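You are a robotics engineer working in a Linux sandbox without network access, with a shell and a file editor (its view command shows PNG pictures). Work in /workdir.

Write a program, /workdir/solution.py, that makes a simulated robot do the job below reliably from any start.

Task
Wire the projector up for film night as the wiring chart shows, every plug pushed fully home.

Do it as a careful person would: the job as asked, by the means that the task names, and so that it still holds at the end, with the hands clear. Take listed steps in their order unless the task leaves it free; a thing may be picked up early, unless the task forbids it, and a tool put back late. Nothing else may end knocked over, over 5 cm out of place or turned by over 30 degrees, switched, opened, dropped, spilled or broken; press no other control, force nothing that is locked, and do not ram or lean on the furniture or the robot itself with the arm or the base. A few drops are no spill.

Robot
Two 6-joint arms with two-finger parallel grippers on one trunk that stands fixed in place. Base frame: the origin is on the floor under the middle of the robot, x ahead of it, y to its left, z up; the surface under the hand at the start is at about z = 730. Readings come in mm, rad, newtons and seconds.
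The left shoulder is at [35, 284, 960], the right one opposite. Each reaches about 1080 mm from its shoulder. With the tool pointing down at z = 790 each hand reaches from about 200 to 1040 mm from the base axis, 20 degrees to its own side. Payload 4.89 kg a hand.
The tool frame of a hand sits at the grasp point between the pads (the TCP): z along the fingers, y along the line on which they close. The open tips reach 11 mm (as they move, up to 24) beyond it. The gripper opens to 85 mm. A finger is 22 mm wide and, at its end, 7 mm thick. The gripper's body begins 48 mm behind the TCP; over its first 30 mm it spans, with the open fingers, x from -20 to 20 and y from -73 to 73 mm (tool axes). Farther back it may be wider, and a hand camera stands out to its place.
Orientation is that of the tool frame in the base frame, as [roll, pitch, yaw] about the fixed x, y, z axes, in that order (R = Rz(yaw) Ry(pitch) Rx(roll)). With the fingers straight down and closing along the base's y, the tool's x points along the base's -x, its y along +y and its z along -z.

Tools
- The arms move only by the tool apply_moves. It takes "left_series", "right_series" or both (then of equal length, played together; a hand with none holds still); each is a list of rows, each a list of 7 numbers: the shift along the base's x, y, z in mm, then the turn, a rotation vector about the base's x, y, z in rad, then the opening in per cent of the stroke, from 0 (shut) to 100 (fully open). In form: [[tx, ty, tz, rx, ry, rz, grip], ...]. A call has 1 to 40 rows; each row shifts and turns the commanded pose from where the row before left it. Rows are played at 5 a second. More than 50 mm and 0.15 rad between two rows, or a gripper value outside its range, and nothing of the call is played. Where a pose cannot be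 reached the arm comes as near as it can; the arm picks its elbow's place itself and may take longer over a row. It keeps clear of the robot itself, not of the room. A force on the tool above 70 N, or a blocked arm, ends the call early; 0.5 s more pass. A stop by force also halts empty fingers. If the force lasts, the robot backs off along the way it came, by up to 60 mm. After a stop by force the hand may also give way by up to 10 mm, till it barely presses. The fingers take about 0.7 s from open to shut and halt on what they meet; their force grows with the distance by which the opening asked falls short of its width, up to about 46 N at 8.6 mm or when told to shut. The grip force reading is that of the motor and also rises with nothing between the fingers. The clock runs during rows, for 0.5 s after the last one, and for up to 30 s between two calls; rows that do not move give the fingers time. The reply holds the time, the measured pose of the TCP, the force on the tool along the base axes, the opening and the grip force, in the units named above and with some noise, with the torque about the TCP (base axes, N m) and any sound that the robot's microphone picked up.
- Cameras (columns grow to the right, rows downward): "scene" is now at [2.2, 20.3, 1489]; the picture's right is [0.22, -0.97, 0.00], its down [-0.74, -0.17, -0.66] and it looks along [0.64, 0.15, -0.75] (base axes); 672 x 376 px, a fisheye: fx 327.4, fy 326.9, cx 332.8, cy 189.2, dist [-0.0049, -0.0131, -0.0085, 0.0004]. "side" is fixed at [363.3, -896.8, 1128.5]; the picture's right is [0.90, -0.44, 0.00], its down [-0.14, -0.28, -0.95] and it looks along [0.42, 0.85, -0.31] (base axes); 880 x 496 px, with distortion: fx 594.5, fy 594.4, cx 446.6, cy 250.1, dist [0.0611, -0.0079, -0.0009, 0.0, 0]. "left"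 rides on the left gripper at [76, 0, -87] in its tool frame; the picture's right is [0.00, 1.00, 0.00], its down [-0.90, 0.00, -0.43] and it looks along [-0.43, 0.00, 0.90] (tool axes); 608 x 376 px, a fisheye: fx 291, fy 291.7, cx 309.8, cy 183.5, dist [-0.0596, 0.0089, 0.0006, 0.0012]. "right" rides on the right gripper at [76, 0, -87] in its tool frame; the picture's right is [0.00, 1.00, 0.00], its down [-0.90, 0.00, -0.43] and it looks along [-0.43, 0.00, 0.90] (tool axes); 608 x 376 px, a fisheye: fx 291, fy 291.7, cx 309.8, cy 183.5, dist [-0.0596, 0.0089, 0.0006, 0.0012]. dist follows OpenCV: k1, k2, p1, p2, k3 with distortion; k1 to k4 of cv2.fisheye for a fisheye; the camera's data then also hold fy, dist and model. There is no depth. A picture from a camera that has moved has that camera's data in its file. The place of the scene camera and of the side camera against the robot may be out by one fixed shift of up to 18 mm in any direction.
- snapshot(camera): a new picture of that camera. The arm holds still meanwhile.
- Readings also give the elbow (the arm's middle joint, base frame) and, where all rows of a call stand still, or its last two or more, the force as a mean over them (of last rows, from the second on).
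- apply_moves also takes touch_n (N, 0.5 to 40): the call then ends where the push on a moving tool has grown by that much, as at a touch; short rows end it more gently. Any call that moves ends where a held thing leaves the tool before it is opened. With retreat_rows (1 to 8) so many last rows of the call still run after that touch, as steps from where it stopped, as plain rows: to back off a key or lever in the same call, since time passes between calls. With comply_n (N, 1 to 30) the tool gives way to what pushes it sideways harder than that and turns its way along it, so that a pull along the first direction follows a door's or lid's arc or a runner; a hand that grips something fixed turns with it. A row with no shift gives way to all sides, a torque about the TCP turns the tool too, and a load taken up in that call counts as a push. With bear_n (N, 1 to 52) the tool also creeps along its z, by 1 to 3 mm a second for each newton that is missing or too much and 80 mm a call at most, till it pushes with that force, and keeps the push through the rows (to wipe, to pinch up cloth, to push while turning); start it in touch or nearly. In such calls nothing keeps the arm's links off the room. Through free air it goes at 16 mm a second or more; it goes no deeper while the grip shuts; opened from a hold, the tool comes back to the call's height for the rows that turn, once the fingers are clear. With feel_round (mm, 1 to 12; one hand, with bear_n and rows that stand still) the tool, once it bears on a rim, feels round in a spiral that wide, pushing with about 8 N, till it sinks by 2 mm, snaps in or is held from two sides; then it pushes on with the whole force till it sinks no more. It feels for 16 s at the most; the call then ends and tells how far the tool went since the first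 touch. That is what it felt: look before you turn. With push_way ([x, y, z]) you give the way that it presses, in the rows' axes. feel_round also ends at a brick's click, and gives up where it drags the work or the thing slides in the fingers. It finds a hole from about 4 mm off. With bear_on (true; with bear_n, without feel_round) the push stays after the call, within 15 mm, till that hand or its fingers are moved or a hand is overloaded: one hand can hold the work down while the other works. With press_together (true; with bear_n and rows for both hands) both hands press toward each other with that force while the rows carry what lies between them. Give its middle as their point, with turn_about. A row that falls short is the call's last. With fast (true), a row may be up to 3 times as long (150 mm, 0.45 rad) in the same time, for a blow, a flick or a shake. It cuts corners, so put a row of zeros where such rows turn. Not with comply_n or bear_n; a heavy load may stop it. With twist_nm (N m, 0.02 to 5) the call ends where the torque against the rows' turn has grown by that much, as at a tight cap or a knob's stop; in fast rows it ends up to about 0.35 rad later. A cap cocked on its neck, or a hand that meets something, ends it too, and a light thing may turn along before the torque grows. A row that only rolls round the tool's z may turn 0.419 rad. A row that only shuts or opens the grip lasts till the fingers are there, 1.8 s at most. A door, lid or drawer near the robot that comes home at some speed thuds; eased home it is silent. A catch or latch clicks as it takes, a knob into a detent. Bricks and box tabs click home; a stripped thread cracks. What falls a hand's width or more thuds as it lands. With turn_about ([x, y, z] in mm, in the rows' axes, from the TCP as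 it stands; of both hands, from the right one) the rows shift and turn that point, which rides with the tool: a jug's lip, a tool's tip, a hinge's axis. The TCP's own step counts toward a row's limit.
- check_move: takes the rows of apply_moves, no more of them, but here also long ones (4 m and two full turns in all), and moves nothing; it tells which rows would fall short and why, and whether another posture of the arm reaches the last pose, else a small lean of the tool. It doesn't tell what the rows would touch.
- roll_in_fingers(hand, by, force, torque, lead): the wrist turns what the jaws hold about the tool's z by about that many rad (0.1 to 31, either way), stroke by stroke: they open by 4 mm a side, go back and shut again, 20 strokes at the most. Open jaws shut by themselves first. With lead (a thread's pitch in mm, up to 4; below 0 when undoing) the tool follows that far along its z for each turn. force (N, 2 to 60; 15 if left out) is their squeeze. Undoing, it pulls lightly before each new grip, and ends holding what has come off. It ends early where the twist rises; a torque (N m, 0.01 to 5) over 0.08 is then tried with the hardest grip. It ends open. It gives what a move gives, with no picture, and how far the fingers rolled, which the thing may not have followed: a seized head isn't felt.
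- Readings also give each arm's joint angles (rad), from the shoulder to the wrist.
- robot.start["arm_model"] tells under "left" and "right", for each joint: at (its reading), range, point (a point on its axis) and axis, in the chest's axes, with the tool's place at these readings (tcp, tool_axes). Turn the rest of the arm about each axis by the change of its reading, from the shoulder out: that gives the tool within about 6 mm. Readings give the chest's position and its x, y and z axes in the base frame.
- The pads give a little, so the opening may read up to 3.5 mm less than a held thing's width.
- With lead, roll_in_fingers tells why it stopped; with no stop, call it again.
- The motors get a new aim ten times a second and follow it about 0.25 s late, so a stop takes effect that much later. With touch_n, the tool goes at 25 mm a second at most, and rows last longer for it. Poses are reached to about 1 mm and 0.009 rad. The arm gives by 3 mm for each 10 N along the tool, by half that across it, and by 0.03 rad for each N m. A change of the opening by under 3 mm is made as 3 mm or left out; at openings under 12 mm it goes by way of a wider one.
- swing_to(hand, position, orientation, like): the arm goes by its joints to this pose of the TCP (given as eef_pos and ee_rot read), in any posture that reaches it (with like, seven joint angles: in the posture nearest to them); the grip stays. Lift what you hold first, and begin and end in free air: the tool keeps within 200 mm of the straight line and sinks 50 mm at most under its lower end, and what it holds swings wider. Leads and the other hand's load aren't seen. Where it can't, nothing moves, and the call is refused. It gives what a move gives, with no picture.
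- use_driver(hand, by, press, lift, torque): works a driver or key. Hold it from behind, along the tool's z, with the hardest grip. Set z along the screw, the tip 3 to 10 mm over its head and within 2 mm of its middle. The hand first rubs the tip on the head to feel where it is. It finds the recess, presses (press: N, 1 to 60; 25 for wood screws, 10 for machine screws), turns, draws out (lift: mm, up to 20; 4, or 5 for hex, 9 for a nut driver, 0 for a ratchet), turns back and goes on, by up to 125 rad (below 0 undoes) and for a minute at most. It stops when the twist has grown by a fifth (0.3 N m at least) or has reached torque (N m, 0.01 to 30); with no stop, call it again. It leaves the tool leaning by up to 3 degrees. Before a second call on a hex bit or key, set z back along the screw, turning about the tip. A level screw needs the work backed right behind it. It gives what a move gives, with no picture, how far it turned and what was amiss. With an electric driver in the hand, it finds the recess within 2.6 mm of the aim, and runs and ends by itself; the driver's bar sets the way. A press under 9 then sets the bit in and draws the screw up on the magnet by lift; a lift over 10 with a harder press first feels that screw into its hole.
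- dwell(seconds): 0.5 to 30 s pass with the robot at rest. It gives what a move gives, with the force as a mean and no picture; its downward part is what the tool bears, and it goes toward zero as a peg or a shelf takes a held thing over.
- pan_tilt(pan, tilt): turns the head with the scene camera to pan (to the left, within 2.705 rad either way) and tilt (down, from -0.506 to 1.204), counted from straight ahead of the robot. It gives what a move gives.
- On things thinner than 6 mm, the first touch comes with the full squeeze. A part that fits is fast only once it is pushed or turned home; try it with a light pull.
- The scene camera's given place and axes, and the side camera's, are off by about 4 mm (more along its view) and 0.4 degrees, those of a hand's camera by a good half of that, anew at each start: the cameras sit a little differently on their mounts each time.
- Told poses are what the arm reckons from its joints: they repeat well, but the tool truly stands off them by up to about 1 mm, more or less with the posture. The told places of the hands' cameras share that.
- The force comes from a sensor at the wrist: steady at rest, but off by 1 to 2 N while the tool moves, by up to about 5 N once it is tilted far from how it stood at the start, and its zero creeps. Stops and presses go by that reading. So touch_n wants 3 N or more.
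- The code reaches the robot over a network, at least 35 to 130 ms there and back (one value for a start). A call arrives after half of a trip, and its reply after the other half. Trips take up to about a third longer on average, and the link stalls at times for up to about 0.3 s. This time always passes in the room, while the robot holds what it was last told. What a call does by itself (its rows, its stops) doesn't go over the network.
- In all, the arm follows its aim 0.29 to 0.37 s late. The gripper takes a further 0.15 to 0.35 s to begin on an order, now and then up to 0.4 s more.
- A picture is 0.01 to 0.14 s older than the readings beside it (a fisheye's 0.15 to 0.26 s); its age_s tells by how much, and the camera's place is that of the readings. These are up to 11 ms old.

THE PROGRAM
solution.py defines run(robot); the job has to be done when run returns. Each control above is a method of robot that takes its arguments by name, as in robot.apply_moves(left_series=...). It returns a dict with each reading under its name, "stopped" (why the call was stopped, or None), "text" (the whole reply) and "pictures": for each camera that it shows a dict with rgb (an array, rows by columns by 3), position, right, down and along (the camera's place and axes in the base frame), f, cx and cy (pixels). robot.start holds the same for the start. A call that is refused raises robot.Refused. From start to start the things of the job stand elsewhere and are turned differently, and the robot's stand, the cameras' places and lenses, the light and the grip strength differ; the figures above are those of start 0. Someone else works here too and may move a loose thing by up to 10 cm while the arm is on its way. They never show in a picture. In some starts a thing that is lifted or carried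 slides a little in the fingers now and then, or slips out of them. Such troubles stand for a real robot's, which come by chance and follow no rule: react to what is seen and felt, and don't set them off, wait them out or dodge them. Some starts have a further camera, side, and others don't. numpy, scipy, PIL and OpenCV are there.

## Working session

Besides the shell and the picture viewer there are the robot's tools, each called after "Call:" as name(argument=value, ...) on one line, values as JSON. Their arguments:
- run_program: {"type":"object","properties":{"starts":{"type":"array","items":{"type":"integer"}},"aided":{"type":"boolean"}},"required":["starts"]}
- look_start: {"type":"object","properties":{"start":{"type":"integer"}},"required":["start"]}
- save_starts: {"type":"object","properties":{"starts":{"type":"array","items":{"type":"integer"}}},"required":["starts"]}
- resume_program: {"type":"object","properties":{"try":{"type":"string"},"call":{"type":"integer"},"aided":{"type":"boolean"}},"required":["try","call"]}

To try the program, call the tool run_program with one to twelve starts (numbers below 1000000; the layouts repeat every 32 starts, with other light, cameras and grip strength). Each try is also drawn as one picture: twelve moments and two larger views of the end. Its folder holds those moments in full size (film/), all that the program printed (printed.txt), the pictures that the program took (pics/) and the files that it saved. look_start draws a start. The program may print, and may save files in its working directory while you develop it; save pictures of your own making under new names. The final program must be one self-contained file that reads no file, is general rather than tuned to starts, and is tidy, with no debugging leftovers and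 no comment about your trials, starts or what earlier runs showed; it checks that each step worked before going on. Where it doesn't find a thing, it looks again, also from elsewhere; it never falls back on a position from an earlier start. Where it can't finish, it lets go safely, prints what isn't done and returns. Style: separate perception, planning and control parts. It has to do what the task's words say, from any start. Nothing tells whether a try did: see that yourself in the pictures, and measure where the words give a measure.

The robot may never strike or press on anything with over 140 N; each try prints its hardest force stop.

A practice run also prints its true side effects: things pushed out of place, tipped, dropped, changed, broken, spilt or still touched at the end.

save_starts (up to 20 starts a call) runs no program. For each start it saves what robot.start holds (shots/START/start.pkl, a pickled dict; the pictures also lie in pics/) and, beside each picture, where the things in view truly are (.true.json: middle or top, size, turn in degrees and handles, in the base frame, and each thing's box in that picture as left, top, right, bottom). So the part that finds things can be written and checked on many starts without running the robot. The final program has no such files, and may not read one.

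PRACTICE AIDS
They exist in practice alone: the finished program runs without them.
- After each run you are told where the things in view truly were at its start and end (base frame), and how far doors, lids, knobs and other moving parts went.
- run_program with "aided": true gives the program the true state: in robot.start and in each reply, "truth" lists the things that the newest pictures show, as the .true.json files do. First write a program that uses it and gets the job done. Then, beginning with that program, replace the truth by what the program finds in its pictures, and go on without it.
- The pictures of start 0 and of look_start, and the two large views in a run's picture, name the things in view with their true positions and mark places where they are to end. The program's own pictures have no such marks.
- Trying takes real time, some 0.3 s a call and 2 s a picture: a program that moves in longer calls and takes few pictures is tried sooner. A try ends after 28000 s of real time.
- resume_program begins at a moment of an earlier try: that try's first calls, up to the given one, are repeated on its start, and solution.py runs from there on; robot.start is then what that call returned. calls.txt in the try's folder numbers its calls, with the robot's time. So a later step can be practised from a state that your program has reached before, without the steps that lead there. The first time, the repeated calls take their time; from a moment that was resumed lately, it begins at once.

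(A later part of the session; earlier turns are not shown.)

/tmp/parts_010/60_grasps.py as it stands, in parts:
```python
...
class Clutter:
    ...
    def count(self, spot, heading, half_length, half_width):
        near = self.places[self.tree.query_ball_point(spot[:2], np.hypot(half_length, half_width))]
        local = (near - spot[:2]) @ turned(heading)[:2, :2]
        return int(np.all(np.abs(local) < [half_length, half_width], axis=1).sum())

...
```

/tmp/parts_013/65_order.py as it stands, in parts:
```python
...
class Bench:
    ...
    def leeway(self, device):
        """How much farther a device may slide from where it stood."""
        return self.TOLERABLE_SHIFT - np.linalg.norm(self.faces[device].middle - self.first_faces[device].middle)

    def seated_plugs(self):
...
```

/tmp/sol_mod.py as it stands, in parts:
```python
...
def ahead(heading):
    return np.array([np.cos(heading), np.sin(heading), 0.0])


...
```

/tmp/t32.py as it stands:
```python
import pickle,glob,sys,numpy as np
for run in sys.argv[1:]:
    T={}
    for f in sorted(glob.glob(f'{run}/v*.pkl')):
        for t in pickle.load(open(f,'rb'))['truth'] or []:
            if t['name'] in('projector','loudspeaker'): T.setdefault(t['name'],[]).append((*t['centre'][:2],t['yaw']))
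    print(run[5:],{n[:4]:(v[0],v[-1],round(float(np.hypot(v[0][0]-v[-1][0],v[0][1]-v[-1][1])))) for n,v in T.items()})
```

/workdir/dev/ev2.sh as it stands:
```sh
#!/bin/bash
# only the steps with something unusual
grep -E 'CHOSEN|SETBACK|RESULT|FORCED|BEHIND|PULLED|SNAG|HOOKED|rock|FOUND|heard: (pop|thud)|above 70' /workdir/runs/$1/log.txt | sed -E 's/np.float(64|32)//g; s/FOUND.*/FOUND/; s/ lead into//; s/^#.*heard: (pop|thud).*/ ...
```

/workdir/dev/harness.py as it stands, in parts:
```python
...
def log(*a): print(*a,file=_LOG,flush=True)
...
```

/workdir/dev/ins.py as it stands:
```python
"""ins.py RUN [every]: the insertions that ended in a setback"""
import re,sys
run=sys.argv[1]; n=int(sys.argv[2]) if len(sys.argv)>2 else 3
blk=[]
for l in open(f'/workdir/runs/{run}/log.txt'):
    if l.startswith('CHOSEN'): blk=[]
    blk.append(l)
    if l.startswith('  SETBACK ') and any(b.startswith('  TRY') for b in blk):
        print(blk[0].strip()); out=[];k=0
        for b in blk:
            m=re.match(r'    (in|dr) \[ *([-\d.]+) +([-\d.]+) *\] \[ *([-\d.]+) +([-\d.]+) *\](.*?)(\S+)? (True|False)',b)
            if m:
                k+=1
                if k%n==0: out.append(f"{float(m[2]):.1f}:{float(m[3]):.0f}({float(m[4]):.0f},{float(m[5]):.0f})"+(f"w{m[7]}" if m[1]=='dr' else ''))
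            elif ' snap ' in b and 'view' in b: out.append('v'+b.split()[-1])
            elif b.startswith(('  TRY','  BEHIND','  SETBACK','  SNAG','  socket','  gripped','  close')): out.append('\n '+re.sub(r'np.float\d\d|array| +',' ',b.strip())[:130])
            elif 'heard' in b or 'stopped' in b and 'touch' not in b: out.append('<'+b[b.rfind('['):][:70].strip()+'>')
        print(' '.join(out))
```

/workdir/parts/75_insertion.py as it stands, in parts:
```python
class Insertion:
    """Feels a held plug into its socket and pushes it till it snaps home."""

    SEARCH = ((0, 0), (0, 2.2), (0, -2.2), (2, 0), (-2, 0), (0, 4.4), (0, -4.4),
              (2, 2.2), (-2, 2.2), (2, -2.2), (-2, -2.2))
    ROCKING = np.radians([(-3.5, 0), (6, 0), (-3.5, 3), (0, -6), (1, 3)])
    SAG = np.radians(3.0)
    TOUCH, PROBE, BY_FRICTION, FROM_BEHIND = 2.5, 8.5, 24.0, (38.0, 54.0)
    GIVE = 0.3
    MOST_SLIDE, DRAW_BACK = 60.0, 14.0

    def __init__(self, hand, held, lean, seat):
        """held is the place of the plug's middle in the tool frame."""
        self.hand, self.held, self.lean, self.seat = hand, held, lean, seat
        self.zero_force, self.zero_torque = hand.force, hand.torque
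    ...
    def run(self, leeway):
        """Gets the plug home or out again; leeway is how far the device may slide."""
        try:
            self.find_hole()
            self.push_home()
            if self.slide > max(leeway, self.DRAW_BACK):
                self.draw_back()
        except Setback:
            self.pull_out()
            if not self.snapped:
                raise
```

```bash
cd /workdir && cat > /tmp/t42.py <<'EOF'
import re,sys
run=sys.argv[1]; key=sys.argv[2]; n=int(sys.argv[3])
blocks=open(f'/workdir/runs/{run}/log.txt').read().split('CHOSEN')
for blk in blocks:
    if not re.search(key,blk): continue
    out=[];k=0
    for b in blk.split('\n'):
        m=re.match(r'    (in|dr) \[ *([-\d.]+) +([-\d.]+) *\] \[ *([-\d.]+) +([-\d.]+) *\](.*?)(\S+)? (True|False)',b)
        r=re.match(r'    rock \[(.*?)\] \[ *([-\d.]+) +([-\d.]+) *\] \[ *([-\d.]+) +([-\d.]+) *\]',b)
        if m:
            k+=1
            if k%n==0: out.append(f"{float(m[2]):.1f}:{float(m[3]):.0f}({float(m[4]):.0f},{float(m[5]):.0f})")
        elif r: out.append(f"R{float(r[2]):.1f}:{float(r[3]):.0f}({float(r[4]):.0f},{float(r[5]):.0f})")
        elif ' snap ' in b and 'view' in b: out.append('v'+b.split()[-1])
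        elif b.startswith(('  TRY','  BEHIND','  SETBACK','  SNAG','  PULLED','  gripped','  RESULT')): out.append('\n '+re.sub(r'np.float\d\d|array| +',' ',b.strip())[:60])
        elif 'heard' in b or 'stopped' in b and 'touch' not in b: out.append('<'+b[b.rfind('['):][:70].strip()+'>')
    print(blk.split('\n')[0],' '.join(out))
EOF
python /tmp/t42.py 015_start89 'does not snap' 2;  python /tmp/t42.py 015_start90 'BEHIND 21.3' 2; grep -B12 -A2 'heard: thud' runs/015_start88/log.txt | sed -E 's/np.float(64|32)//g; s/array//g; s/ +/ /g' | cut -c1-200
```

```text
 black lead into PROJECTOR VIDEO 2 [766.25 -11.86]   v176 
 gripped 20.7 [-0.58 -0.06 1.27] v177 v178 v179 v180 
 TRY black right (0, 0) -4.1:0(-0,-0) -2.0:-0(-1,-0) -0.2:0(-0,1) 0.6:3(1,0) 1.8:7(0,-0) 2.3:11(-1,0) 3.3:14(-1,1) R4.1:16(-3,3) R4.3:11(-1,1) R4.7:15(-3,2) R4.7:14(-0,2) R5.0:15(-2,1) 
 BEHIND 2.4 [-0.9 -0.2 0.6] v181 4.5:3(-0,-1) 4.5:9(-0,-1) 6.3:14(1,-0) 9.1:13(-1,-1) 11.8:13(-0,-1) 14.3:10(-0,0) 17.3:10(-1,0) 20.2:10(-0,-0) 23.2:9(0,-0) 24.2:11(0,-1) 26.2:13(-2,0) 26.3:21(-2,0) 26.6:27(1,1) 26.4:32(-1,1) 26.5:40(-1,1) R26.3:37(-1,-1) R26.7:41(1,-1) R26.4:40(3,-3) R26.9:41(-3,-2) R26.9:43(2,-2) 27.2:45(2,-2) 27.3:51(0,-1) R27.7:53(1,1) 27.7:58(0,2) R27.6:59(2,1) R27.6:58(5,1) R28.0:57(0,1) R28.0:56(4,-1) 
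 BEHIND 21.6 [-0.1 -4.6 0.1] v182 
 PULLED 12.457708044626568 0.4761511549644076 21.2 False v183 
 SETBACK the plug does not snap home v184 v185 v186
 black lead into PROJECTOR VIDEO 2 [750.5  -74.09]   v142 
 gripped 21.3 [ 0.18 -0.13 0.37] v143 v144 v145 v146 
 TRY black right (0, 0) -4.5:0(-0,-0) -2.4:-0(0,0) -0.4:-0(-0,0) 0.8:2(0,0) 0.9:10(0,2) 
 TRY black right (0, 2.2) 0.3:-0(-0,-0) 1.5:3(-0,-1) 2.3:6(-0,-1) 3.1:8(-1,-1) 4.7:12(-1,-0) R6.0:13(-3,-1) R6.3:11(-3,-1) 7.2:14(-3,-0) R7.4:13(-4,-0) R7.8:13(-2,-1) R7.3:10(-4,-2) 9.4:15(-2,1) 
 BEHIND 6.0 [ 0.7 -0.1 0. ] v147 10.5:6(-1,1) 10.5:11(-0,2) 11.5:16(-1,1) 15.9:11(-1,1) 18.4:11(0,0) 20.3:12(0,2) 23.1:12(-1,1) 24.8:12(-1,2) 26.2:18(-1,2) 26.5:22(0,2) 26.4:28(1,2) 26.4:35(0,2) 27.0:39(2,1) R27.4:38(3,0) 29.5:40(0,0) R30.8:38(1,1) R32.0:36(3,-1) 32.2:40(1,-0) R33.1:37(-4,0) R33.9:36(2,-0) 33.9:42(1,1) 34.1:48(2,2) 35.1:51(2,1) 36.4:54(0,2) R38.1:54(2,4) R37.4:55(1,3) R38.0:54(5,2) 38.4:56(2,3) R39.5:55(2,4) R39.5:53(6,3) <['heard: snap']> 
 BEHIND 21.3 [ 1.6 5.7 -0.3] v148 
 PULLED 40.36081048389729 -1.2055283792337956 21.3 True 
 RESULT black lead into PROJECTOR VIDEO 2 right 40.4 ['snap'] v149 v150 v151 v152
 grasp right straight 0.0 0 15 3.8
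#492 t965.8 l n7 [540.1, 599.7, 999.5] h-0.8 l0.5 F [-0.6, -1.7, 0.8] w 84.8 
#492 t965.8 r n7 [812.4, -416.5, 836.4] h-4.5 l14.8 F [0.6, 1.2, -0.2] w 26.4 
#493 t969.7 r n16 [812.4, -416.0, 770.6] h-4.5 l14.8 F [0.5, 0.7, -0.4] w 26.4 {'touch_n': 5} 
#494 t971.4 r n5 [812.2, -416.6, 760.1] h-4.5 l14.8 F [0.4, 0.8, 0.1] w 26.4 {'touch_n': 4} 
#495 t973.4 r n10 [812.3, -416.4, 756.8] h-4.5 l14.8 F [0.5, 0.7, 0.3] w 26.4 {'touch_n': 4} ['stopped in row 7 (right hand): the force on the tool changed by as much as was asked; the commanded pose 
 touched 0.77 [0.5 0.7 0.3]
#496 t974.7 r n3 [812.3, -416.3, 756.9] h-4.5 l14.9 F [0.2, 1.1, 0.1] w 26.4 
#497 t976.6 r n5 [812.3, -416.2, 757.2] h-4.5 l14.9 F [0.8, 1.0, -0.3] w 21.1 
 gripped 21.1 [-0.31 0.06 1.17]
#498 snap right view 119
#499 t981.6 r n21 [788.9, -415.8, 834.2] h-4.5 l14.9 F [0.6, 1.2, -1.2] w 21.1 {'touch_n': 8.0} 
#500 t983.7 r n13 [799.3, -427.3, 855.5] h-1.5 l33.5 F [0.5, 1.8, -0.6] w 0.0 {'touch_n': 8.0} ['heard: thud', 'stopped in row 8 (right hand): the held thing left the tool; the commanded pose is now t
#501 t985.4 r n3 [799.2, -427.2, 855.4] h-1.5 l33.5 F [0.4, 2.2, -0.8] w 19.9 
#502 t989.1 r n15 [779.8, -426.9, 920.1] h-1.5 l33.5 F [0.2, 2.4, -1.0] w 19.9 {'touch_n': 6} 
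```

```bash
cd /workdir && python - <<'EOF'
def sub(path, old, new):
    s=open(path).read()
    assert s.count(old)==1, (path, old, s.count(old))
    open(path,'w').write(s.replace(old,new))
sub('parts/75_insertion.py','SAG = np.radians(3.0)','SAG = np.radians(4.5)')
sub('parts/75_insertion.py','if self.slide > max(leeway, self.DRAW_BACK):','if self.slide > leeway:')
sub('parts/65_order.py','''        """How much farther a device may slide from where it stood."""
        return self.TOLERABLE_SHIFT - np.linalg.norm(self.faces[device].middle - self.first_faces[device].middle)
''','''        """How much farther back a device may slide from where it stood."""
        now, first = self.faces[device], self.first_faces[device]
        return self.TOLERABLE_SHIFT - (now.middle - first.middle) @ ahead(first.heading)
''')
EOF
dev/build.sh
```

```text
2007 solution.py
```

Call:
run_program(starts=[83,120,121,122,125,127,64,65,66,69,70,77], aided=true)

```text
start 83: the program ran to its end; ended at 1324 s after 670 calls; force stops 0; side effects: none; picture: runs/016_start83/film.png
truly, at the start (base frame, mm): red lead middle [813.0, 77.0, 733.0]; red plug middle [792.0, 280.0, 736.0], turned 7.0 degrees; red plug middle [796.0, -124.0, 740.0], turned 166.0 degrees; green lead middle [773.0, 9.0, 733.0]; green plug middle [739.0, 279.0, 735.0], turned 7.0 degrees; green plug middle [803.0, -261.0, 735.0], turned -173.0 degrees; black lead middle [842.0, -192.0, 733.0]; black plug middle [842.0, 52.0, 736.0], turned 0.0 degrees; black plug middle [839.0, -437.0, 736.0], turned 180.0 degrees; blue lead middle [671.0, -27.0, 733.0]; blue plug middle [624.0, 174.0, 737.0], turned 13.0 degrees; blue plug middle [715.0, -228.0, 737.0], turned -167.0 degrees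; loudspeaker middle [935.0, 355.0, 806.0], turned -64.0 degrees
truly, at the end (base frame, mm): red lead middle [765.0, 118.0, 756.0]; red plug middle [863.0, 205.0, 782.0], turned -90.0 degrees; red plug middle [864.0, 80.0, 782.0], turned -89.0 degrees; green lead middle [732.0, 151.0, 754.0]; green plug middle [850.0, 314.0, 782.0], turned -64.0 degrees; green plug middle [867.0, 22.0, 782.0], turned -90.0 degrees; black lead middle [752.0, -218.0, 754.0]; black plug middle [865.0, -98.0, 783.0], turned -91.0 degrees; black plug middle [864.0, -347.0, 781.0], turned -90.0 degrees; blue lead middle [766.0, -301.0, 760.0]; blue plug middle [866.0, -199.0, 782.0], turned -90.0 degrees; blue plug middle [865.0, -403.0, 782.0], turned -91.0 degrees
Done: every plug has snapped home and is seen in its socket.
13 steps

start 120: the program ran to its end; ended at 1183 s after 566 calls; force stops 0; side effects: none; picture: runs/016_start120/film.png
truly, at the start (base frame, mm): red lead middle [796.0, 100.0, 733.0]; red plug middle [786.0, 305.0, 736.0], turned 2.0 degrees; red plug middle [802.0, -105.0, 736.0], turned -178.0 degrees; green lead middle [683.0, 87.0, 734.0]; green plug middle [734.0, 354.0, 735.0], turned -12.0 degrees; green plug middle [619.0, -176.0, 735.0], turned 165.0 degrees; black lead middle [791.0, -128.0, 733.0]; black plug middle [736.0, 110.0, 736.0], turned 13.0 degrees; black plug middle [842.0, -367.0, 736.0], turned -167.0 degrees; blue lead middle [656.0, -67.0, 733.0]; blue plug middle [623.0, 135.0, 737.0], turned 2.0 degrees; blue plug middle [689.0, -269.0, 737.0], turned -179.0 degrees
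truly, at the end (base frame, mm): red lead middle [742.0, 93.0, 760.0]; red plug middle [864.0, 155.0, 782.0], turned -91.0 degrees; red plug middle [831.0, 24.0, 781.0], turned -84.0 degrees; green lead middle [711.0, 115.0, 754.0]; green plug middle [825.0, 276.0, 782.0], turned -88.0 degrees; green plug middle [838.0, -33.0, 782.0], turned -85.0 degrees; black lead middle [740.0, -282.0, 753.0]; black plug middle [846.0, -153.0, 781.0], turned -84.0 degrees; black plug middle [863.0, -397.0, 781.0], turned -91.0 degrees; blue lead middle [766.0, -350.0, 761.0]; blue plug middle [865.0, -249.0, 782.0], turned -90.0 degrees; blue plug middle [866.0, -453.0, 782.0], turned -90.0 degrees
Done: every plug has snapped home and is seen in its socket.
15 steps

start 121: the program ran to its end; ended at 996 s after 504 calls; force stops 0; side effects: none; picture: runs/016_start121/film.png
truly, at the start (base frame, mm): red lead middle [863.0, 173.0, 733.0]; red plug middle [847.0, 377.0, 736.0], turned 4.0 degrees; red plug middle [874.0, -32.0, 736.0], turned -176.0 degrees; green lead middle [840.0, 26.0, 733.0]; green plug middle [804.0, 295.0, 735.0], turned 7.0 degrees; green plug middle [872.0, -244.0, 735.0], turned -173.0 degrees; black lead middle [784.0, -46.0, 733.0]; black plug middle [778.0, 199.0, 736.0], turned 1.0 degrees; black plug middle [787.0, -290.0, 736.0], turned -179.0 degrees; blue lead middle [675.0, -61.0, 733.0]; blue plug middle [676.0, 145.0, 737.0], turned -1.0 degrees; blue plug middle [670.0, -268.0, 737.0], turned 179.0 degrees; loudspeaker middle [953.0, 352.0, 806.0], turned -91.0 degrees
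truly, at the end (base frame, mm): red lead middle [806.0, 137.0, 756.0]; red plug middle [913.0, 205.0, 781.0], turned 89.0 degrees; red plug middle [900.0, 70.0, 781.0], turned 95.0 degrees; green lead middle [772.0, 176.0, 754.0]; green plug middle [860.0, 355.0, 782.0], turned -91.0 degrees; green plug middle [907.0, 13.0, 782.0], turned -86.0 degrees; black lead middle [798.0, -227.0, 754.0]; black plug middle [913.0, -106.0, 782.0], turned -89.0 degrees; black plug middle [914.0, -347.0, 781.0], turned -91.0 degrees; blue lead middle [816.0, -300.0, 762.0]; blue plug middle [916.0, -199.0, 782.0], turned -90.0 degrees; blue plug middle [916.0, -403.0, 782.0], turned -91.0 degrees
Done: every plug has snapped home and is seen in its socket.
11 steps

start 122: the program ran to its end; ended at 928 s after 492 calls; force stops 0; side effects: none; picture: runs/016_start122/film.png
truly, at the start (base frame, mm): red lead middle [761.0, 56.0, 735.0]; red plug middle [719.0, 256.0, 736.0], turned 7.0 degrees; red plug middle [791.0, -145.0, 736.0], turned 178.0 degrees; green lead middle [695.0, -119.0, 733.0]; green plug middle [686.0, 153.0, 735.0], turned 2.0 degrees; green plug middle [701.0, -391.0, 735.0], turned -178.0 degrees; black lead middle [774.0, -116.0, 733.0]; black plug middle [764.0, 126.0, 736.0], turned 13.0 degrees; black plug middle [772.0, -360.0, 736.0], turned -178.0 degrees; blue lead middle [665.0, -324.0, 733.0]; blue plug middle [640.0, -119.0, 737.0], turned 7.0 degrees; blue plug middle [687.0, -529.0, 737.0], turned -173.0 degrees
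truly, at the end (base frame, mm): red lead middle [767.0, 32.0, 757.0]; red plug middle [865.0, 105.0, 782.0], turned -90.0 degrees; red plug middle [864.0, -17.0, 782.0], turned -90.0 degrees; green lead middle [737.0, 91.0, 755.0]; green plug middle [837.0, 255.0, 782.0], turned -98.0 degrees; green plug middle [866.0, -75.0, 782.0], turned -91.0 degrees; black lead middle [750.0, -316.0, 755.0]; black plug middle [863.0, -194.0, 782.0], turned -93.0 degrees; black plug middle [864.0, -446.0, 781.0], turned -93.0 degrees; blue lead middle [767.0, -402.0, 761.0]; blue plug middle [866.0, -299.0, 782.0], turned -89.0 degrees; blue plug middle [866.0, -503.0, 782.0], turned -90.0 degrees
Done: every plug has snapped home and is seen in its socket.
10 steps

start 125: the program ran to its end; ended at 1027 s after 524 calls; force stops 0; side effects: none; picture: runs/016_start125/film.png
truly, at the start (base frame, mm): red lead middle [806.0, 57.0, 733.0]; red plug middle [769.0, 258.0, 736.0], turned 10.0 degrees; red plug middle [840.0, -145.0, 736.0], turned -170.0 degrees; green lead middle [668.0, -41.0, 733.0]; green plug middle [658.0, 231.0, 735.0], turned 2.0 degrees; green plug middle [674.0, -313.0, 735.0], turned -178.0 degrees; black lead middle [733.0, -95.0, 733.0]; black plug middle [744.0, 149.0, 736.0], turned -2.0 degrees; black plug middle [697.0, -335.0, 736.0], turned 169.0 degrees; blue lead middle [730.0, -214.0, 734.0]; blue plug middle [720.0, -13.0, 737.0], turned 18.0 degrees; blue plug middle [713.0, -418.0, 737.0], turned 178.0 degrees
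truly, at the end (base frame, mm): red lead middle [755.0, 97.0, 760.0]; red plug middle [864.0, 155.0, 782.0], turned -90.0 degrees; red plug middle [861.0, 36.0, 782.0], turned -88.0 degrees; green lead middle [722.0, 128.0, 754.0]; green plug middle [816.0, 298.0, 782.0], turned -86.0 degrees; green plug middle [865.0, -23.0, 782.0], turned -88.0 degrees; black lead middle [751.0, -269.0, 754.0]; black plug middle [864.0, -142.0, 782.0], turned -89.0 degrees; black plug middle [864.0, -397.0, 781.0], turned -89.0 degrees; blue lead middle [767.0, -351.0, 761.0]; blue plug middle [866.0, -249.0, 782.0], turned -90.0 degrees; blue plug middle [866.0, -453.0, 782.0], turned -90.0 degrees
Done: every plug has snapped home and is seen in its socket.
12 steps

start 127: the program ran to its end; ended at 1085 s after 546 calls; force stops 0; side effects: none; picture: runs/016_start127/film.png
truly, at the start (base frame, mm): red lead middle [824.0, 102.0, 733.0]; red plug middle [819.0, 307.0, 736.0], turned 1.0 degrees; red plug middle [825.0, -103.0, 736.0], turned -179.0 degrees; green lead middle [701.0, 136.0, 733.0]; green plug middle [676.0, 407.0, 735.0], turned 5.0 degrees; green plug middle [722.0, -135.0, 735.0], turned -175.0 degrees; black lead middle [790.0, -235.0, 733.0]; black plug middle [774.0, 9.0, 736.0], turned 3.0 degrees; black plug middle [803.0, -479.0, 736.0], turned -177.0 degrees; blue lead middle [689.0, -66.0, 733.0]; blue plug middle [651.0, 137.0, 737.0], turned 10.0 degrees; blue plug middle [723.0, -270.0, 737.0], turned -170.0 degrees; loudspeaker middle [925.0, 359.0, 806.0], turned -89.0 degrees
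truly, at the end (base frame, mm): red lead middle [757.0, 146.0, 760.0]; red plug middle [864.0, 205.0, 782.0], turned -91.0 degrees; red plug middle [864.0, 84.0, 782.0], turned -90.0 degrees; green lead middle [731.0, 189.0, 755.0]; green plug middle [832.0, 357.0, 782.0], turned -88.0 degrees; green plug middle [863.0, 27.0, 782.0], turned -93.0 degrees; black lead middle [748.0, -224.0, 754.0]; black plug middle [857.0, -94.0, 782.0], turned -92.0 degrees; black plug middle [863.0, -347.0, 781.0], turned -90.0 degrees; blue lead middle [766.0, -302.0, 761.0]; blue plug middle [866.0, -200.0, 782.0], turned -88.0 degrees; blue plug middle [866.0, -403.0, 782.0], turned -90.0 degrees
Done: every plug has snapped home and is seen in its socket.
13 steps

start 64: the program ran to its end; ended at 1183 s after 603 calls; force stops 0; side effects: none; picture: runs/016_start64/film.png
truly, at the start (base frame, mm): red lead middle [774.0, 122.0, 733.0]; red plug middle [758.0, 326.0, 736.0], turned 4.0 degrees; red plug middle [786.0, -82.0, 736.0], turned -176.0 degrees; green lead middle [763.0, -32.0, 733.0]; green plug middle [721.0, 237.0, 735.0], turned 8.0 degrees; green plug middle [801.0, -301.0, 735.0], turned -172.0 degrees; black lead middle [825.0, -268.0, 733.0]; black plug middle [825.0, -23.0, 736.0], turned 0.0 degrees; black plug middle [822.0, -512.0, 736.0], turned 180.0 degrees; blue lead middle [644.0, -184.0, 733.0]; blue plug middle [645.0, 23.0, 737.0], turned -1.0 degrees; blue plug middle [639.0, -390.0, 737.0], turned 179.0 degrees; projector middle [962.0, -64.0, 776.0], turned -91.0 degrees
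truly, at the end (base frame, mm): red lead middle [758.0, 92.0, 761.0]; red plug middle [864.0, 155.0, 782.0], turned -91.0 degrees; red plug middle [865.0, 25.0, 782.0], turned -89.0 degrees; green lead middle [740.0, 119.0, 752.0]; green plug middle [852.0, 283.0, 782.0], turned -89.0 degrees; green plug middle [867.0, -33.0, 782.0], turned -90.0 degrees; black lead middle [750.0, -275.0, 754.0]; black plug middle [865.0, -152.0, 782.0], turned -90.0 degrees; black plug middle [864.0, -397.0, 782.0], turned -90.0 degrees; blue lead middle [766.0, -352.0, 761.0]; blue plug middle [865.0, -249.0, 782.0], turned -90.0 degrees; blue plug middle [866.0, -453.0, 782.0], turned -90.0 degrees
Done: every plug has snapped home and is seen in its socket.
13 steps

start 65: the program ran to its end; ended at 1169 s after 585 calls; force stops 0; side effects: none; picture: runs/016_start65/film.png
truly, at the start (base frame, mm): red lead middle [806.0, 66.0, 733.0]; red plug middle [797.0, 269.0, 736.0], turned -7.0 degrees; red plug middle [832.0, -134.0, 736.0], turned -178.0 degrees; green lead middle [675.0, -4.0, 733.0]; green plug middle [656.0, 267.0, 735.0], turned 3.0 degrees; green plug middle [688.0, -276.0, 735.0], turned -177.0 degrees; black lead middle [796.0, -104.0, 734.0]; black plug middle [844.0, 135.0, 736.0], turned -10.0 degrees; black plug middle [744.0, -343.0, 736.0], turned 169.0 degrees; blue lead middle [649.0, -214.0, 733.0]; blue plug middle [634.0, -8.0, 737.0], turned 4.0 degrees; blue plug middle [660.0, -420.0, 737.0], turned -176.0 degrees
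truly, at the end (base frame, mm): red lead middle [763.0, 84.0, 755.0]; red plug middle [864.0, 155.0, 782.0], turned -91.0 degrees; red plug middle [865.0, 32.0, 782.0], turned -90.0 degrees; green lead middle [746.0, 128.0, 754.0]; green plug middle [861.0, 307.0, 782.0], turned -81.0 degrees; green plug middle [867.0, -26.0, 782.0], turned -90.0 degrees; black lead middle [751.0, -269.0, 754.0]; black plug middle [864.0, -145.0, 781.0], turned -92.0 degrees; black plug middle [864.0, -397.0, 781.0], turned -90.0 degrees; blue lead middle [766.0, -347.0, 760.0]; blue plug middle [866.0, -249.0, 782.0], turned -90.0 degrees; blue plug middle [865.0, -452.0, 782.0], turned -92.0 degrees
Done: every plug has snapped home and is seen in its socket.
12 steps

start 66: the program ran to its end; ended at 966 s after 493 calls; force stops 0; side effects: none; picture: runs/016_start66/film.png
truly, at the start (base frame, mm): red lead middle [765.0, 127.0, 733.0]; red plug middle [747.0, 331.0, 736.0], turned 4.0 degrees; red plug middle [779.0, -78.0, 736.0], turned -176.0 degrees; green lead middle [719.0, -97.0, 733.0]; green plug middle [756.0, 170.0, 735.0], turned -5.0 degrees; green plug middle [709.0, -364.0, 735.0], turned -168.0 degrees; black lead middle [719.0, -78.0, 733.0]; black plug middle [648.0, 156.0, 736.0], turned 17.0 degrees; black plug middle [788.0, -311.0, 736.0], turned -164.0 degrees; blue lead middle [670.0, -211.0, 733.0]; blue plug middle [669.0, -5.0, 737.0], turned 0.0 degrees; blue plug middle [667.0, -418.0, 737.0], turned 180.0 degrees
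truly, at the end (base frame, mm): red lead middle [740.0, 100.0, 761.0]; red plug middle [864.0, 155.0, 782.0], turned -91.0 degrees; red plug middle [827.0, 26.0, 782.0], turned -85.0 degrees; green lead middle [728.0, 135.0, 754.0]; green plug middle [855.0, 299.0, 782.0], turned -90.0 degrees; green plug middle [832.0, -31.0, 782.0], turned -87.0 degrees; black lead middle [737.0, -283.0, 754.0]; black plug middle [838.0, -151.0, 782.0], turned -86.0 degrees; black plug middle [864.0, -397.0, 781.0], turned -90.0 degrees; blue lead middle [765.0, -350.0, 761.0]; blue plug middle [866.0, -249.0, 781.0], turned -90.0 degrees; blue plug middle [865.0, -453.0, 782.0], turned -91.0 degrees
Done: every plug has snapped home and is seen in its socket.
11 steps

start 69: the program ran to its end; ended at 1314 s after 649 calls; force stops 0; side effects: none; picture: runs/016_start69/film.png
truly, at the start (base frame, mm): red lead middle [799.0, 97.0, 733.0]; red plug middle [775.0, 300.0, 736.0], turned 14.0 degrees; red plug middle [810.0, -107.0, 736.0], turned -175.0 degrees; green lead middle [764.0, -55.0, 733.0]; green plug middle [866.0, 196.0, 735.0], turned -30.0 degrees; green plug middle [706.0, -319.0, 735.0], turned 173.0 degrees; black lead middle [745.0, -175.0, 734.0]; black plug middle [743.0, 70.0, 736.0], turned -3.0 degrees; black plug middle [741.0, -419.0, 736.0], turned -180.0 degrees; blue lead middle [644.0, -235.0, 733.0]; blue plug middle [660.0, -30.0, 737.0], turned -5.0 degrees; blue plug middle [624.0, -441.0, 737.0], turned 175.0 degrees; projector middle [948.0, -50.0, 776.0], turned -85.0 degrees
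truly, at the end (base frame, mm): red lead middle [760.0, 102.0, 755.0]; red plug middle [864.0, 155.0, 781.0], turned -91.0 degrees; red plug middle [864.0, 40.0, 781.0], turned -89.0 degrees; green lead middle [752.0, 148.0, 756.0]; green plug middle [860.0, 305.0, 782.0], turned 80.0 degrees; green plug middle [867.0, -17.0, 782.0], turned 90.0 degrees; black lead middle [752.0, -269.0, 755.0]; black plug middle [864.0, -137.0, 782.0], turned -90.0 degrees; black plug middle [864.0, -397.0, 781.0], turned -90.0 degrees; blue lead middle [765.0, -350.0, 761.0]; blue plug middle [866.0, -249.0, 782.0], turned -90.0 degrees; blue plug middle [865.0, -452.0, 782.0], turned -92.0 degrees
Done: every plug has snapped home and is seen in its socket.
17 steps

start 70: the program ran to its end; ended at 1117 s after 554 calls; force stops 0; side effects: none; picture: runs/016_start70/film.png
truly, at the start (base frame, mm): red lead middle [777.0, 50.0, 733.0]; red plug middle [734.0, 251.0, 736.0], turned 13.0 degrees; red plug middle [816.0, -151.0, 736.0], turned -168.0 degrees; green lead middle [679.0, 17.0, 733.0]; green plug middle [665.0, 288.0, 735.0], turned 2.0 degrees; green plug middle [689.0, -255.0, 735.0], turned -178.0 degrees; black lead middle [754.0, -78.0, 734.0]; black plug middle [773.0, 165.0, 736.0], turned -4.0 degrees; black plug middle [737.0, -322.0, 736.0], turned 178.0 degrees; blue lead middle [715.0, -290.0, 733.0]; blue plug middle [725.0, -84.0, 737.0], turned -3.0 degrees; blue plug middle [701.0, -496.0, 737.0], turned 177.0 degrees
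truly, at the end (base frame, mm): red lead middle [753.0, 89.0, 759.0]; red plug middle [864.0, 155.0, 782.0], turned -91.0 degrees; red plug middle [851.0, 18.0, 782.0], turned -85.0 degrees; green lead middle [744.0, 122.0, 755.0]; green plug middle [865.0, 291.0, 782.0], turned -88.0 degrees; green plug middle [858.0, -39.0, 782.0], turned -86.0 degrees; black lead middle [747.0, -272.0, 754.0]; black plug middle [863.0, -158.0, 782.0], turned -90.0 degrees; black plug middle [864.0, -396.0, 781.0], turned -93.0 degrees; blue lead middle [766.0, -349.0, 761.0]; blue plug middle [866.0, -249.0, 782.0], turned -90.0 degrees; blue plug middle [866.0, -453.0, 782.0], turned -91.0 degrees
Done: every plug has snapped home and is seen in its socket.
13 steps

start 77: the program ran to its end; ended at 1187 s after 636 calls; force stops 0; side effects: none; picture: runs/016_start77/film.png
truly, at the start (base frame, mm): red lead middle [810.0, 228.0, 733.0]; red plug middle [809.0, 433.0, 736.0], turned 0.0 degrees; red plug middle [807.0, 23.0, 736.0], turned 180.0 degrees; green lead middle [716.0, 27.0, 733.0]; green plug middle [677.0, 291.0, 735.0], turned -157.0 degrees; green plug middle [761.0, -231.0, 735.0], turned 26.0 degrees; black lead middle [797.0, -91.0, 733.0]; black plug middle [740.0, 143.0, 736.0], turned 25.0 degrees; black plug middle [823.0, -333.0, 736.0], turned -171.0 degrees; blue lead middle [678.0, -144.0, 733.0]; blue plug middle [654.0, 61.0, 737.0], turned 6.0 degrees; blue plug middle [699.0, -350.0, 737.0], turned -174.0 degrees; projector middle [925.0, 1.0, 776.0], turned -86.0 degrees
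truly, at the end (base frame, mm): red lead middle [750.0, 158.0, 764.0]; red plug middle [865.0, 205.0, 782.0], turned -91.0 degrees; red plug middle [847.0, 92.0, 781.0], turned 81.0 degrees; green lead middle [732.0, 179.0, 753.0]; green plug middle [848.0, 349.0, 782.0], turned 100.0 degrees; green plug middle [850.0, 34.0, 782.0], turned 90.0 degrees; black lead middle [744.0, -215.0, 755.0]; black plug middle [848.0, -86.0, 782.0], turned -90.0 degrees; black plug middle [863.0, -346.0, 781.0], turned -91.0 degrees; blue lead middle [767.0, -301.0, 761.0]; blue plug middle [866.0, -199.0, 782.0], turned -90.0 degrees; blue plug middle [866.0, -403.0, 782.0], turned -90.0 degrees
Done: every plug has snapped home and is seen in its socket.
14 steps
```

```bash
cd /workdir; cp -r parts /tmp/parts_016; for r in $(ls runs | grep 016); do echo == $r; dev/ev2.sh $r; done; python /tmp/t32.py runs/016* | cut -c1-150; cat parts/*.py | grep -v '# DEV' > /tmp/final.py; awk 'length>120' /tmp/final.py | wc -l; python -m pyflakes /tmp/final.py 2>&1 | head; wc -l /tmp/final.py
```

```text
== 016_start120
== 016_start121
 black PROJECTOR VIDEO 2 ;r;r;R; OK 31.3;
== 016_start122
 red POWER SUPPLY POWER ;r;R; OK 11.4;
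== 016_start125
== 016_start127
 blue MODEM LAN ;r;r;R; OK 15.9;
== 016_start64
 green LOUDSPEAKER AUDIO ;r;r; OK 48.9;FOUND;
 black PROJECTOR VIDEO 2 ;r;R; OK 17.9;
== 016_start65
 red PROJECTOR POWER ;r5 B7.3 ;r;r; OK 35.0;
 blue MODEM LAN ;thud;
 blue MODEM LAN ;r;R; OK 15.1;
== 016_start66
 blue MODEM LAN ;r;r; OK 12.7;
== 016_start69
 green LOUDSPEAKER AUDIO ; SETBACK something is in the fingers' way;
== 016_start70
 black PROJECTOR VIDEO 2 ;r;r;R; OK 35.0;
== 016_start77
 red PROJECTOR POWER ;r;R; OK 40.9;
 black PROJECTOR VIDEO 2 ;r;r;R; OK 20.9;
== 016_start83
 black MEDIA PLAYER VIDEO ;r;R; OK 11.2;
 black PROJECTOR VIDEO 2 CLEAR HIDDEN;
 black PROJECTOR VIDEO 2 ; PULLED; ! pin does not find its hole;
 black PROJECTOR VIDEO 2 ;r;r;r;r;R; OK 11.8;
016_start120 {'loud': ((919.0, 279.0, -88.0), (919.0, 279.0, -88.0), 0), 'proj': ((940.0, -57.0, -85.0), (940.0, -57.0, -85.0), 0)}
016_start121 {'loud': ((953.0, 352.0, -91.0), (953.0, 352.0, -91.0), 0), 'proj': ((995.0, -13.0, -92.0), (1008.0, -12.0, -86.0), 13)}
016_start122 {'loud': ((929.0, 242.0, -98.0), (929.0, 242.0, -98.0), 0), 'proj': ((948.0, -107.0, -92.0), (966.0, -108.0, -90.0), 18)}
016_start125 {'loud': ((910.0, 304.0, -86.0), (910.0, 304.0, -86.0), 0), 'proj': ((957.0, -53.0, -90.0), (964.0, -52.0, -89.0), 7)}
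016_start127 {'loud': ((925.0, 359.0, -89.0), (925.0, 359.0, -89.0), 0), 'proj': ((955.0, -10.0, -89.0), (962.0, -9.0, -92.0), 7)}
016_start64 {'loud': ((916.0, 280.0, -86.0), (945.0, 285.0, -89.0), 29), 'proj': ((962.0, -64.0, -91.0), (966.0, -65.0, -90.0), 4)}
016_start65 {'loud': ((943.0, 317.0, -80.0), (953.0, 320.0, -82.0), 10), 'proj': ((948.0, -60.0, -89.0), (967.0, -58.0, -90.0), 19)}
016_start66 {'loud': ((947.0, 299.0, -90.0), (948.0, 299.0, -90.0), 1), 'proj': ((933.0, -57.0, -86.0), (933.0, -57.0, -86.0), 0)}
016_start69 {'loud': ((927.0, 294.0, -100.0), (952.0, 289.0, -100.0), 25), 'proj': ((948.0, -50.0, -85.0), (966.0, -49.0, -90.0), 18)}
016_start70 {'loud': ((955.0, 293.0, -87.0), (959.0, 294.0, -88.0), 4), 'proj': ((944.0, -65.0, -92.0), (958.0, -65.0, -86.0), 14)}
016_start77 {'loud': ((940.0, 366.0, -80.0), (940.0, 366.0, -80.0), 0), 'proj': ((925.0, 1.0, -86.0), (949.0, 2.0, -90.0), 24)}
016_start83 {'loud': ((935.0, 355.0, -64.0), (935.0, 355.0, -64.0), 0), 'proj': ((966.0, -10.0, -90.0), (966.0, -10.0, -90.0), 0)}
3
python3.13: No module named pyflakes
1933 /tmp/final.py
```

View /workdir/runs/016_start69/film.png

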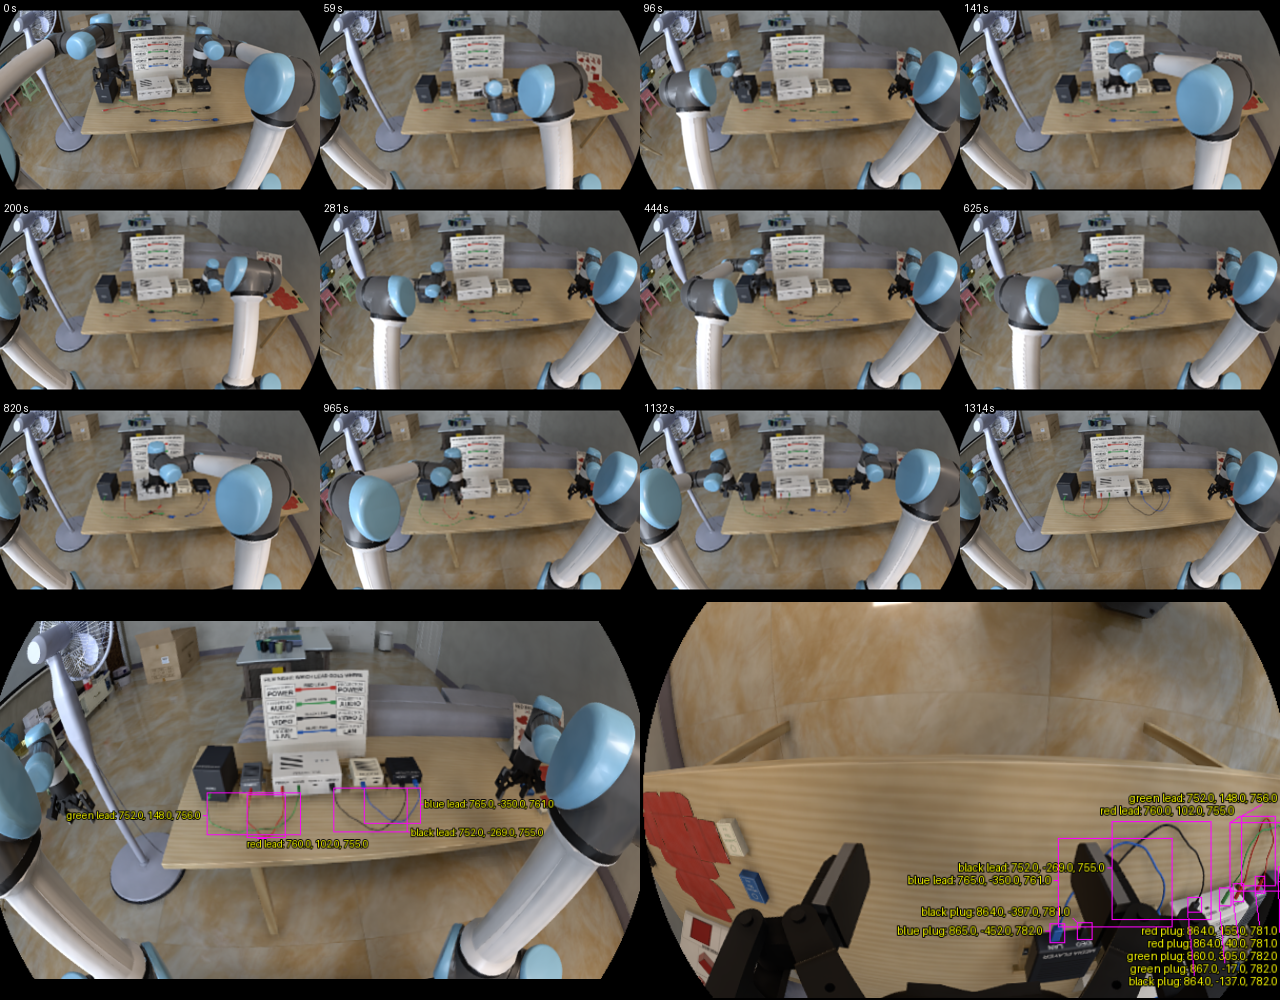

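```bash
cd /workdir && grep -B14 -A8 'heard: thud' runs/016_start65/log.txt | sed -E 's/np.float(64|32)//g; s/array//g; s/ +/ /g' | cut -c1-170; python dev/ins.py 016_start83 2 | cut -c1-260
```

```text
 close [(([ 679.2 , -126.16]), 110, (0.97), 38)] [('TRUE', ([ 678.51, -127.41, 738. ]), 110, 84)]
 grasp right shift 55.0 -5 0 2.0
#384 t749.1 l n19 [539.8, 600.3, 1000.1] h0.3 l0.0 F [-0.9, -0.5, 0.2] w 85.1 
#384 t749.1 r n19 [698.7, -184.1, 834.9] h105.3 l0.1 F [0.7, 0.1, 0.7] w 13.2 
#385 t753.1 r n16 [698.2, -183.9, 769.0] h105.3 l0.1 F [-0.1, 0.3, 0.7] w 13.2 {'touch_n': 5} 
#386 t755.0 r n5 [698.4, -183.8, 758.9] h105.3 l0.1 F [0.4, 0.0, 0.9] w 13.2 {'touch_n': 4} 
#387 t757.5 r n10 [698.3, -183.7, 754.7] h105.3 l0.1 F [0.5, 0.2, 1.5] w 13.2 {'touch_n': 4} ['stopped in row 10 (right hand): the force on the tool changed by as much as
 touched 0.7 [0.5 0.2 1.5]
#388 t759.0 r n3 [698.3, -183.6, 754.7] h105.3 l0.1 F [0.6, 0.4, 1.1] w 13.2 
#389 t767.2 r n5 [698.2, -183.7, 756.1] h105.3 l0.1 F [0.4, 0.1, 1.8] w 3.5 
 gripped 3.5 [-0.37 0.25 2.1 ]
#390 snap right view 77
 rest [ 658.57 -223.95 754. ] 105
#391 t772.1 r n19 [705.0, -202.9, 823.0] h105.3 l0.1 F [0.5, 0.3, -0.1] w 3.5 {'touch_n': 8.0} 
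#392 t775.6 r n13 [658.9, -224.3, 822.9] h104.8 l0.1 F [0.5, 0.0, 0.3] w 3.5 {'touch_n': 8.0} ['heard: thud']
#393 t778.6 r n11 [658.6, -223.8, 769.7] h104.8 l0.1 F [0.5, -0.3, 1.0] w 3.5 {'touch_n': 5} 
#394 t780.8 r n7 [658.4, -223.9, 754.9] h104.8 l0.1 F [0.2, -0.1, 1.1] w 3.5 {'touch_n': 4} 
#395 t782.8 r n3 [658.4, -223.9, 754.9] h104.8 l0.1 F [0.2, -0.2, 1.0] w 20.5 
#396 t790.4 r n34 [658.4, -224.0, 919.9] h104.8 l0.1 F [0.9, 0.0, 0.2] w 20.5 {'touch_n': 6} 
#397 snap right view 78
#398 t795.5 l n20 [684.3, 294.5, 957.2] h0.4 l9.9 F [-0.7, 1.0, -0.4] w 85.1 
#398 t795.5 r n20 [685.6, -411.2, 957.4] h-0.2 l10.1 F [0.9, 0.2, 0.8] w 85.1 
#399 snap left view 79
CHOSEN black lead into PROJECTOR VIDEO 2 [651.25   6.11]
v113 
 close [( ([653.8 , 7.31]), 76,  (0.82), 37)] [('TRUE',  ([651.1 , 6.49, 737. ]), 78, 87)] 
 gripped 20.6 [-0.37 0.55 0.67] v114 v115 v116 
 socket ( ([879.64, -7.99, 783.23]),  ([0.43, 0.1 , 1.01]),  (-0.7), 0.94) v117 
 TRY black right (0, 0) -3.8:-1(-0,0) -1.9:0(-0,-0) 0.4:-0(1,0) 2.4:-0(1,0) 2.5:7(1,1) 
 TRY black right (0, 2.2) 0.8:1(0,0) 2.3:3(0,-0) 2.2:8(-2,0) 
 TRY black right (0, -2.2) 0.4:0(0,-0) 2.2:0(0,-1) 2.2:7(0,0) 
 TRY black right (2, 0) 0.6:0(-1,0) 2.3:-0(-1,0) 2.4:6(-2,1) 
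 TRY black right (-2, 0) 0.3:-0(0,-0) 2.4:1(1,0) 2.4:7(1,1) 
 TRY black right (0, 4.4) 0.4:-1(-1,-0) 2.2:1(-1,0) 2.7:5(-2,2) 
 TRY black right (0, -4.4) 0.4:0(-0,-0) 2.2:0(0,-0) 2.2:7(0,1) 
 TRY black right (2, 2.2) -0.0:0(0,0) 2.3:2(0,0) 2.4:7(0,1) 
 TRY black right (-2, 2.2) 0.6:1(1,-0) 2.3:2(0,0) 2.4:9(-2,1) 
 TRY black right (2, -2.2) 1.3:1(0,-0) 2.2:4(-0,1) 2.3:11(-0,2) 
 TRY black right (-2, -2.2) 1.3:0(-0,0) 2.3:2(-1,0) 2.4:10(-2,1) v118 
 SETBACK the pin does not find its hole
```

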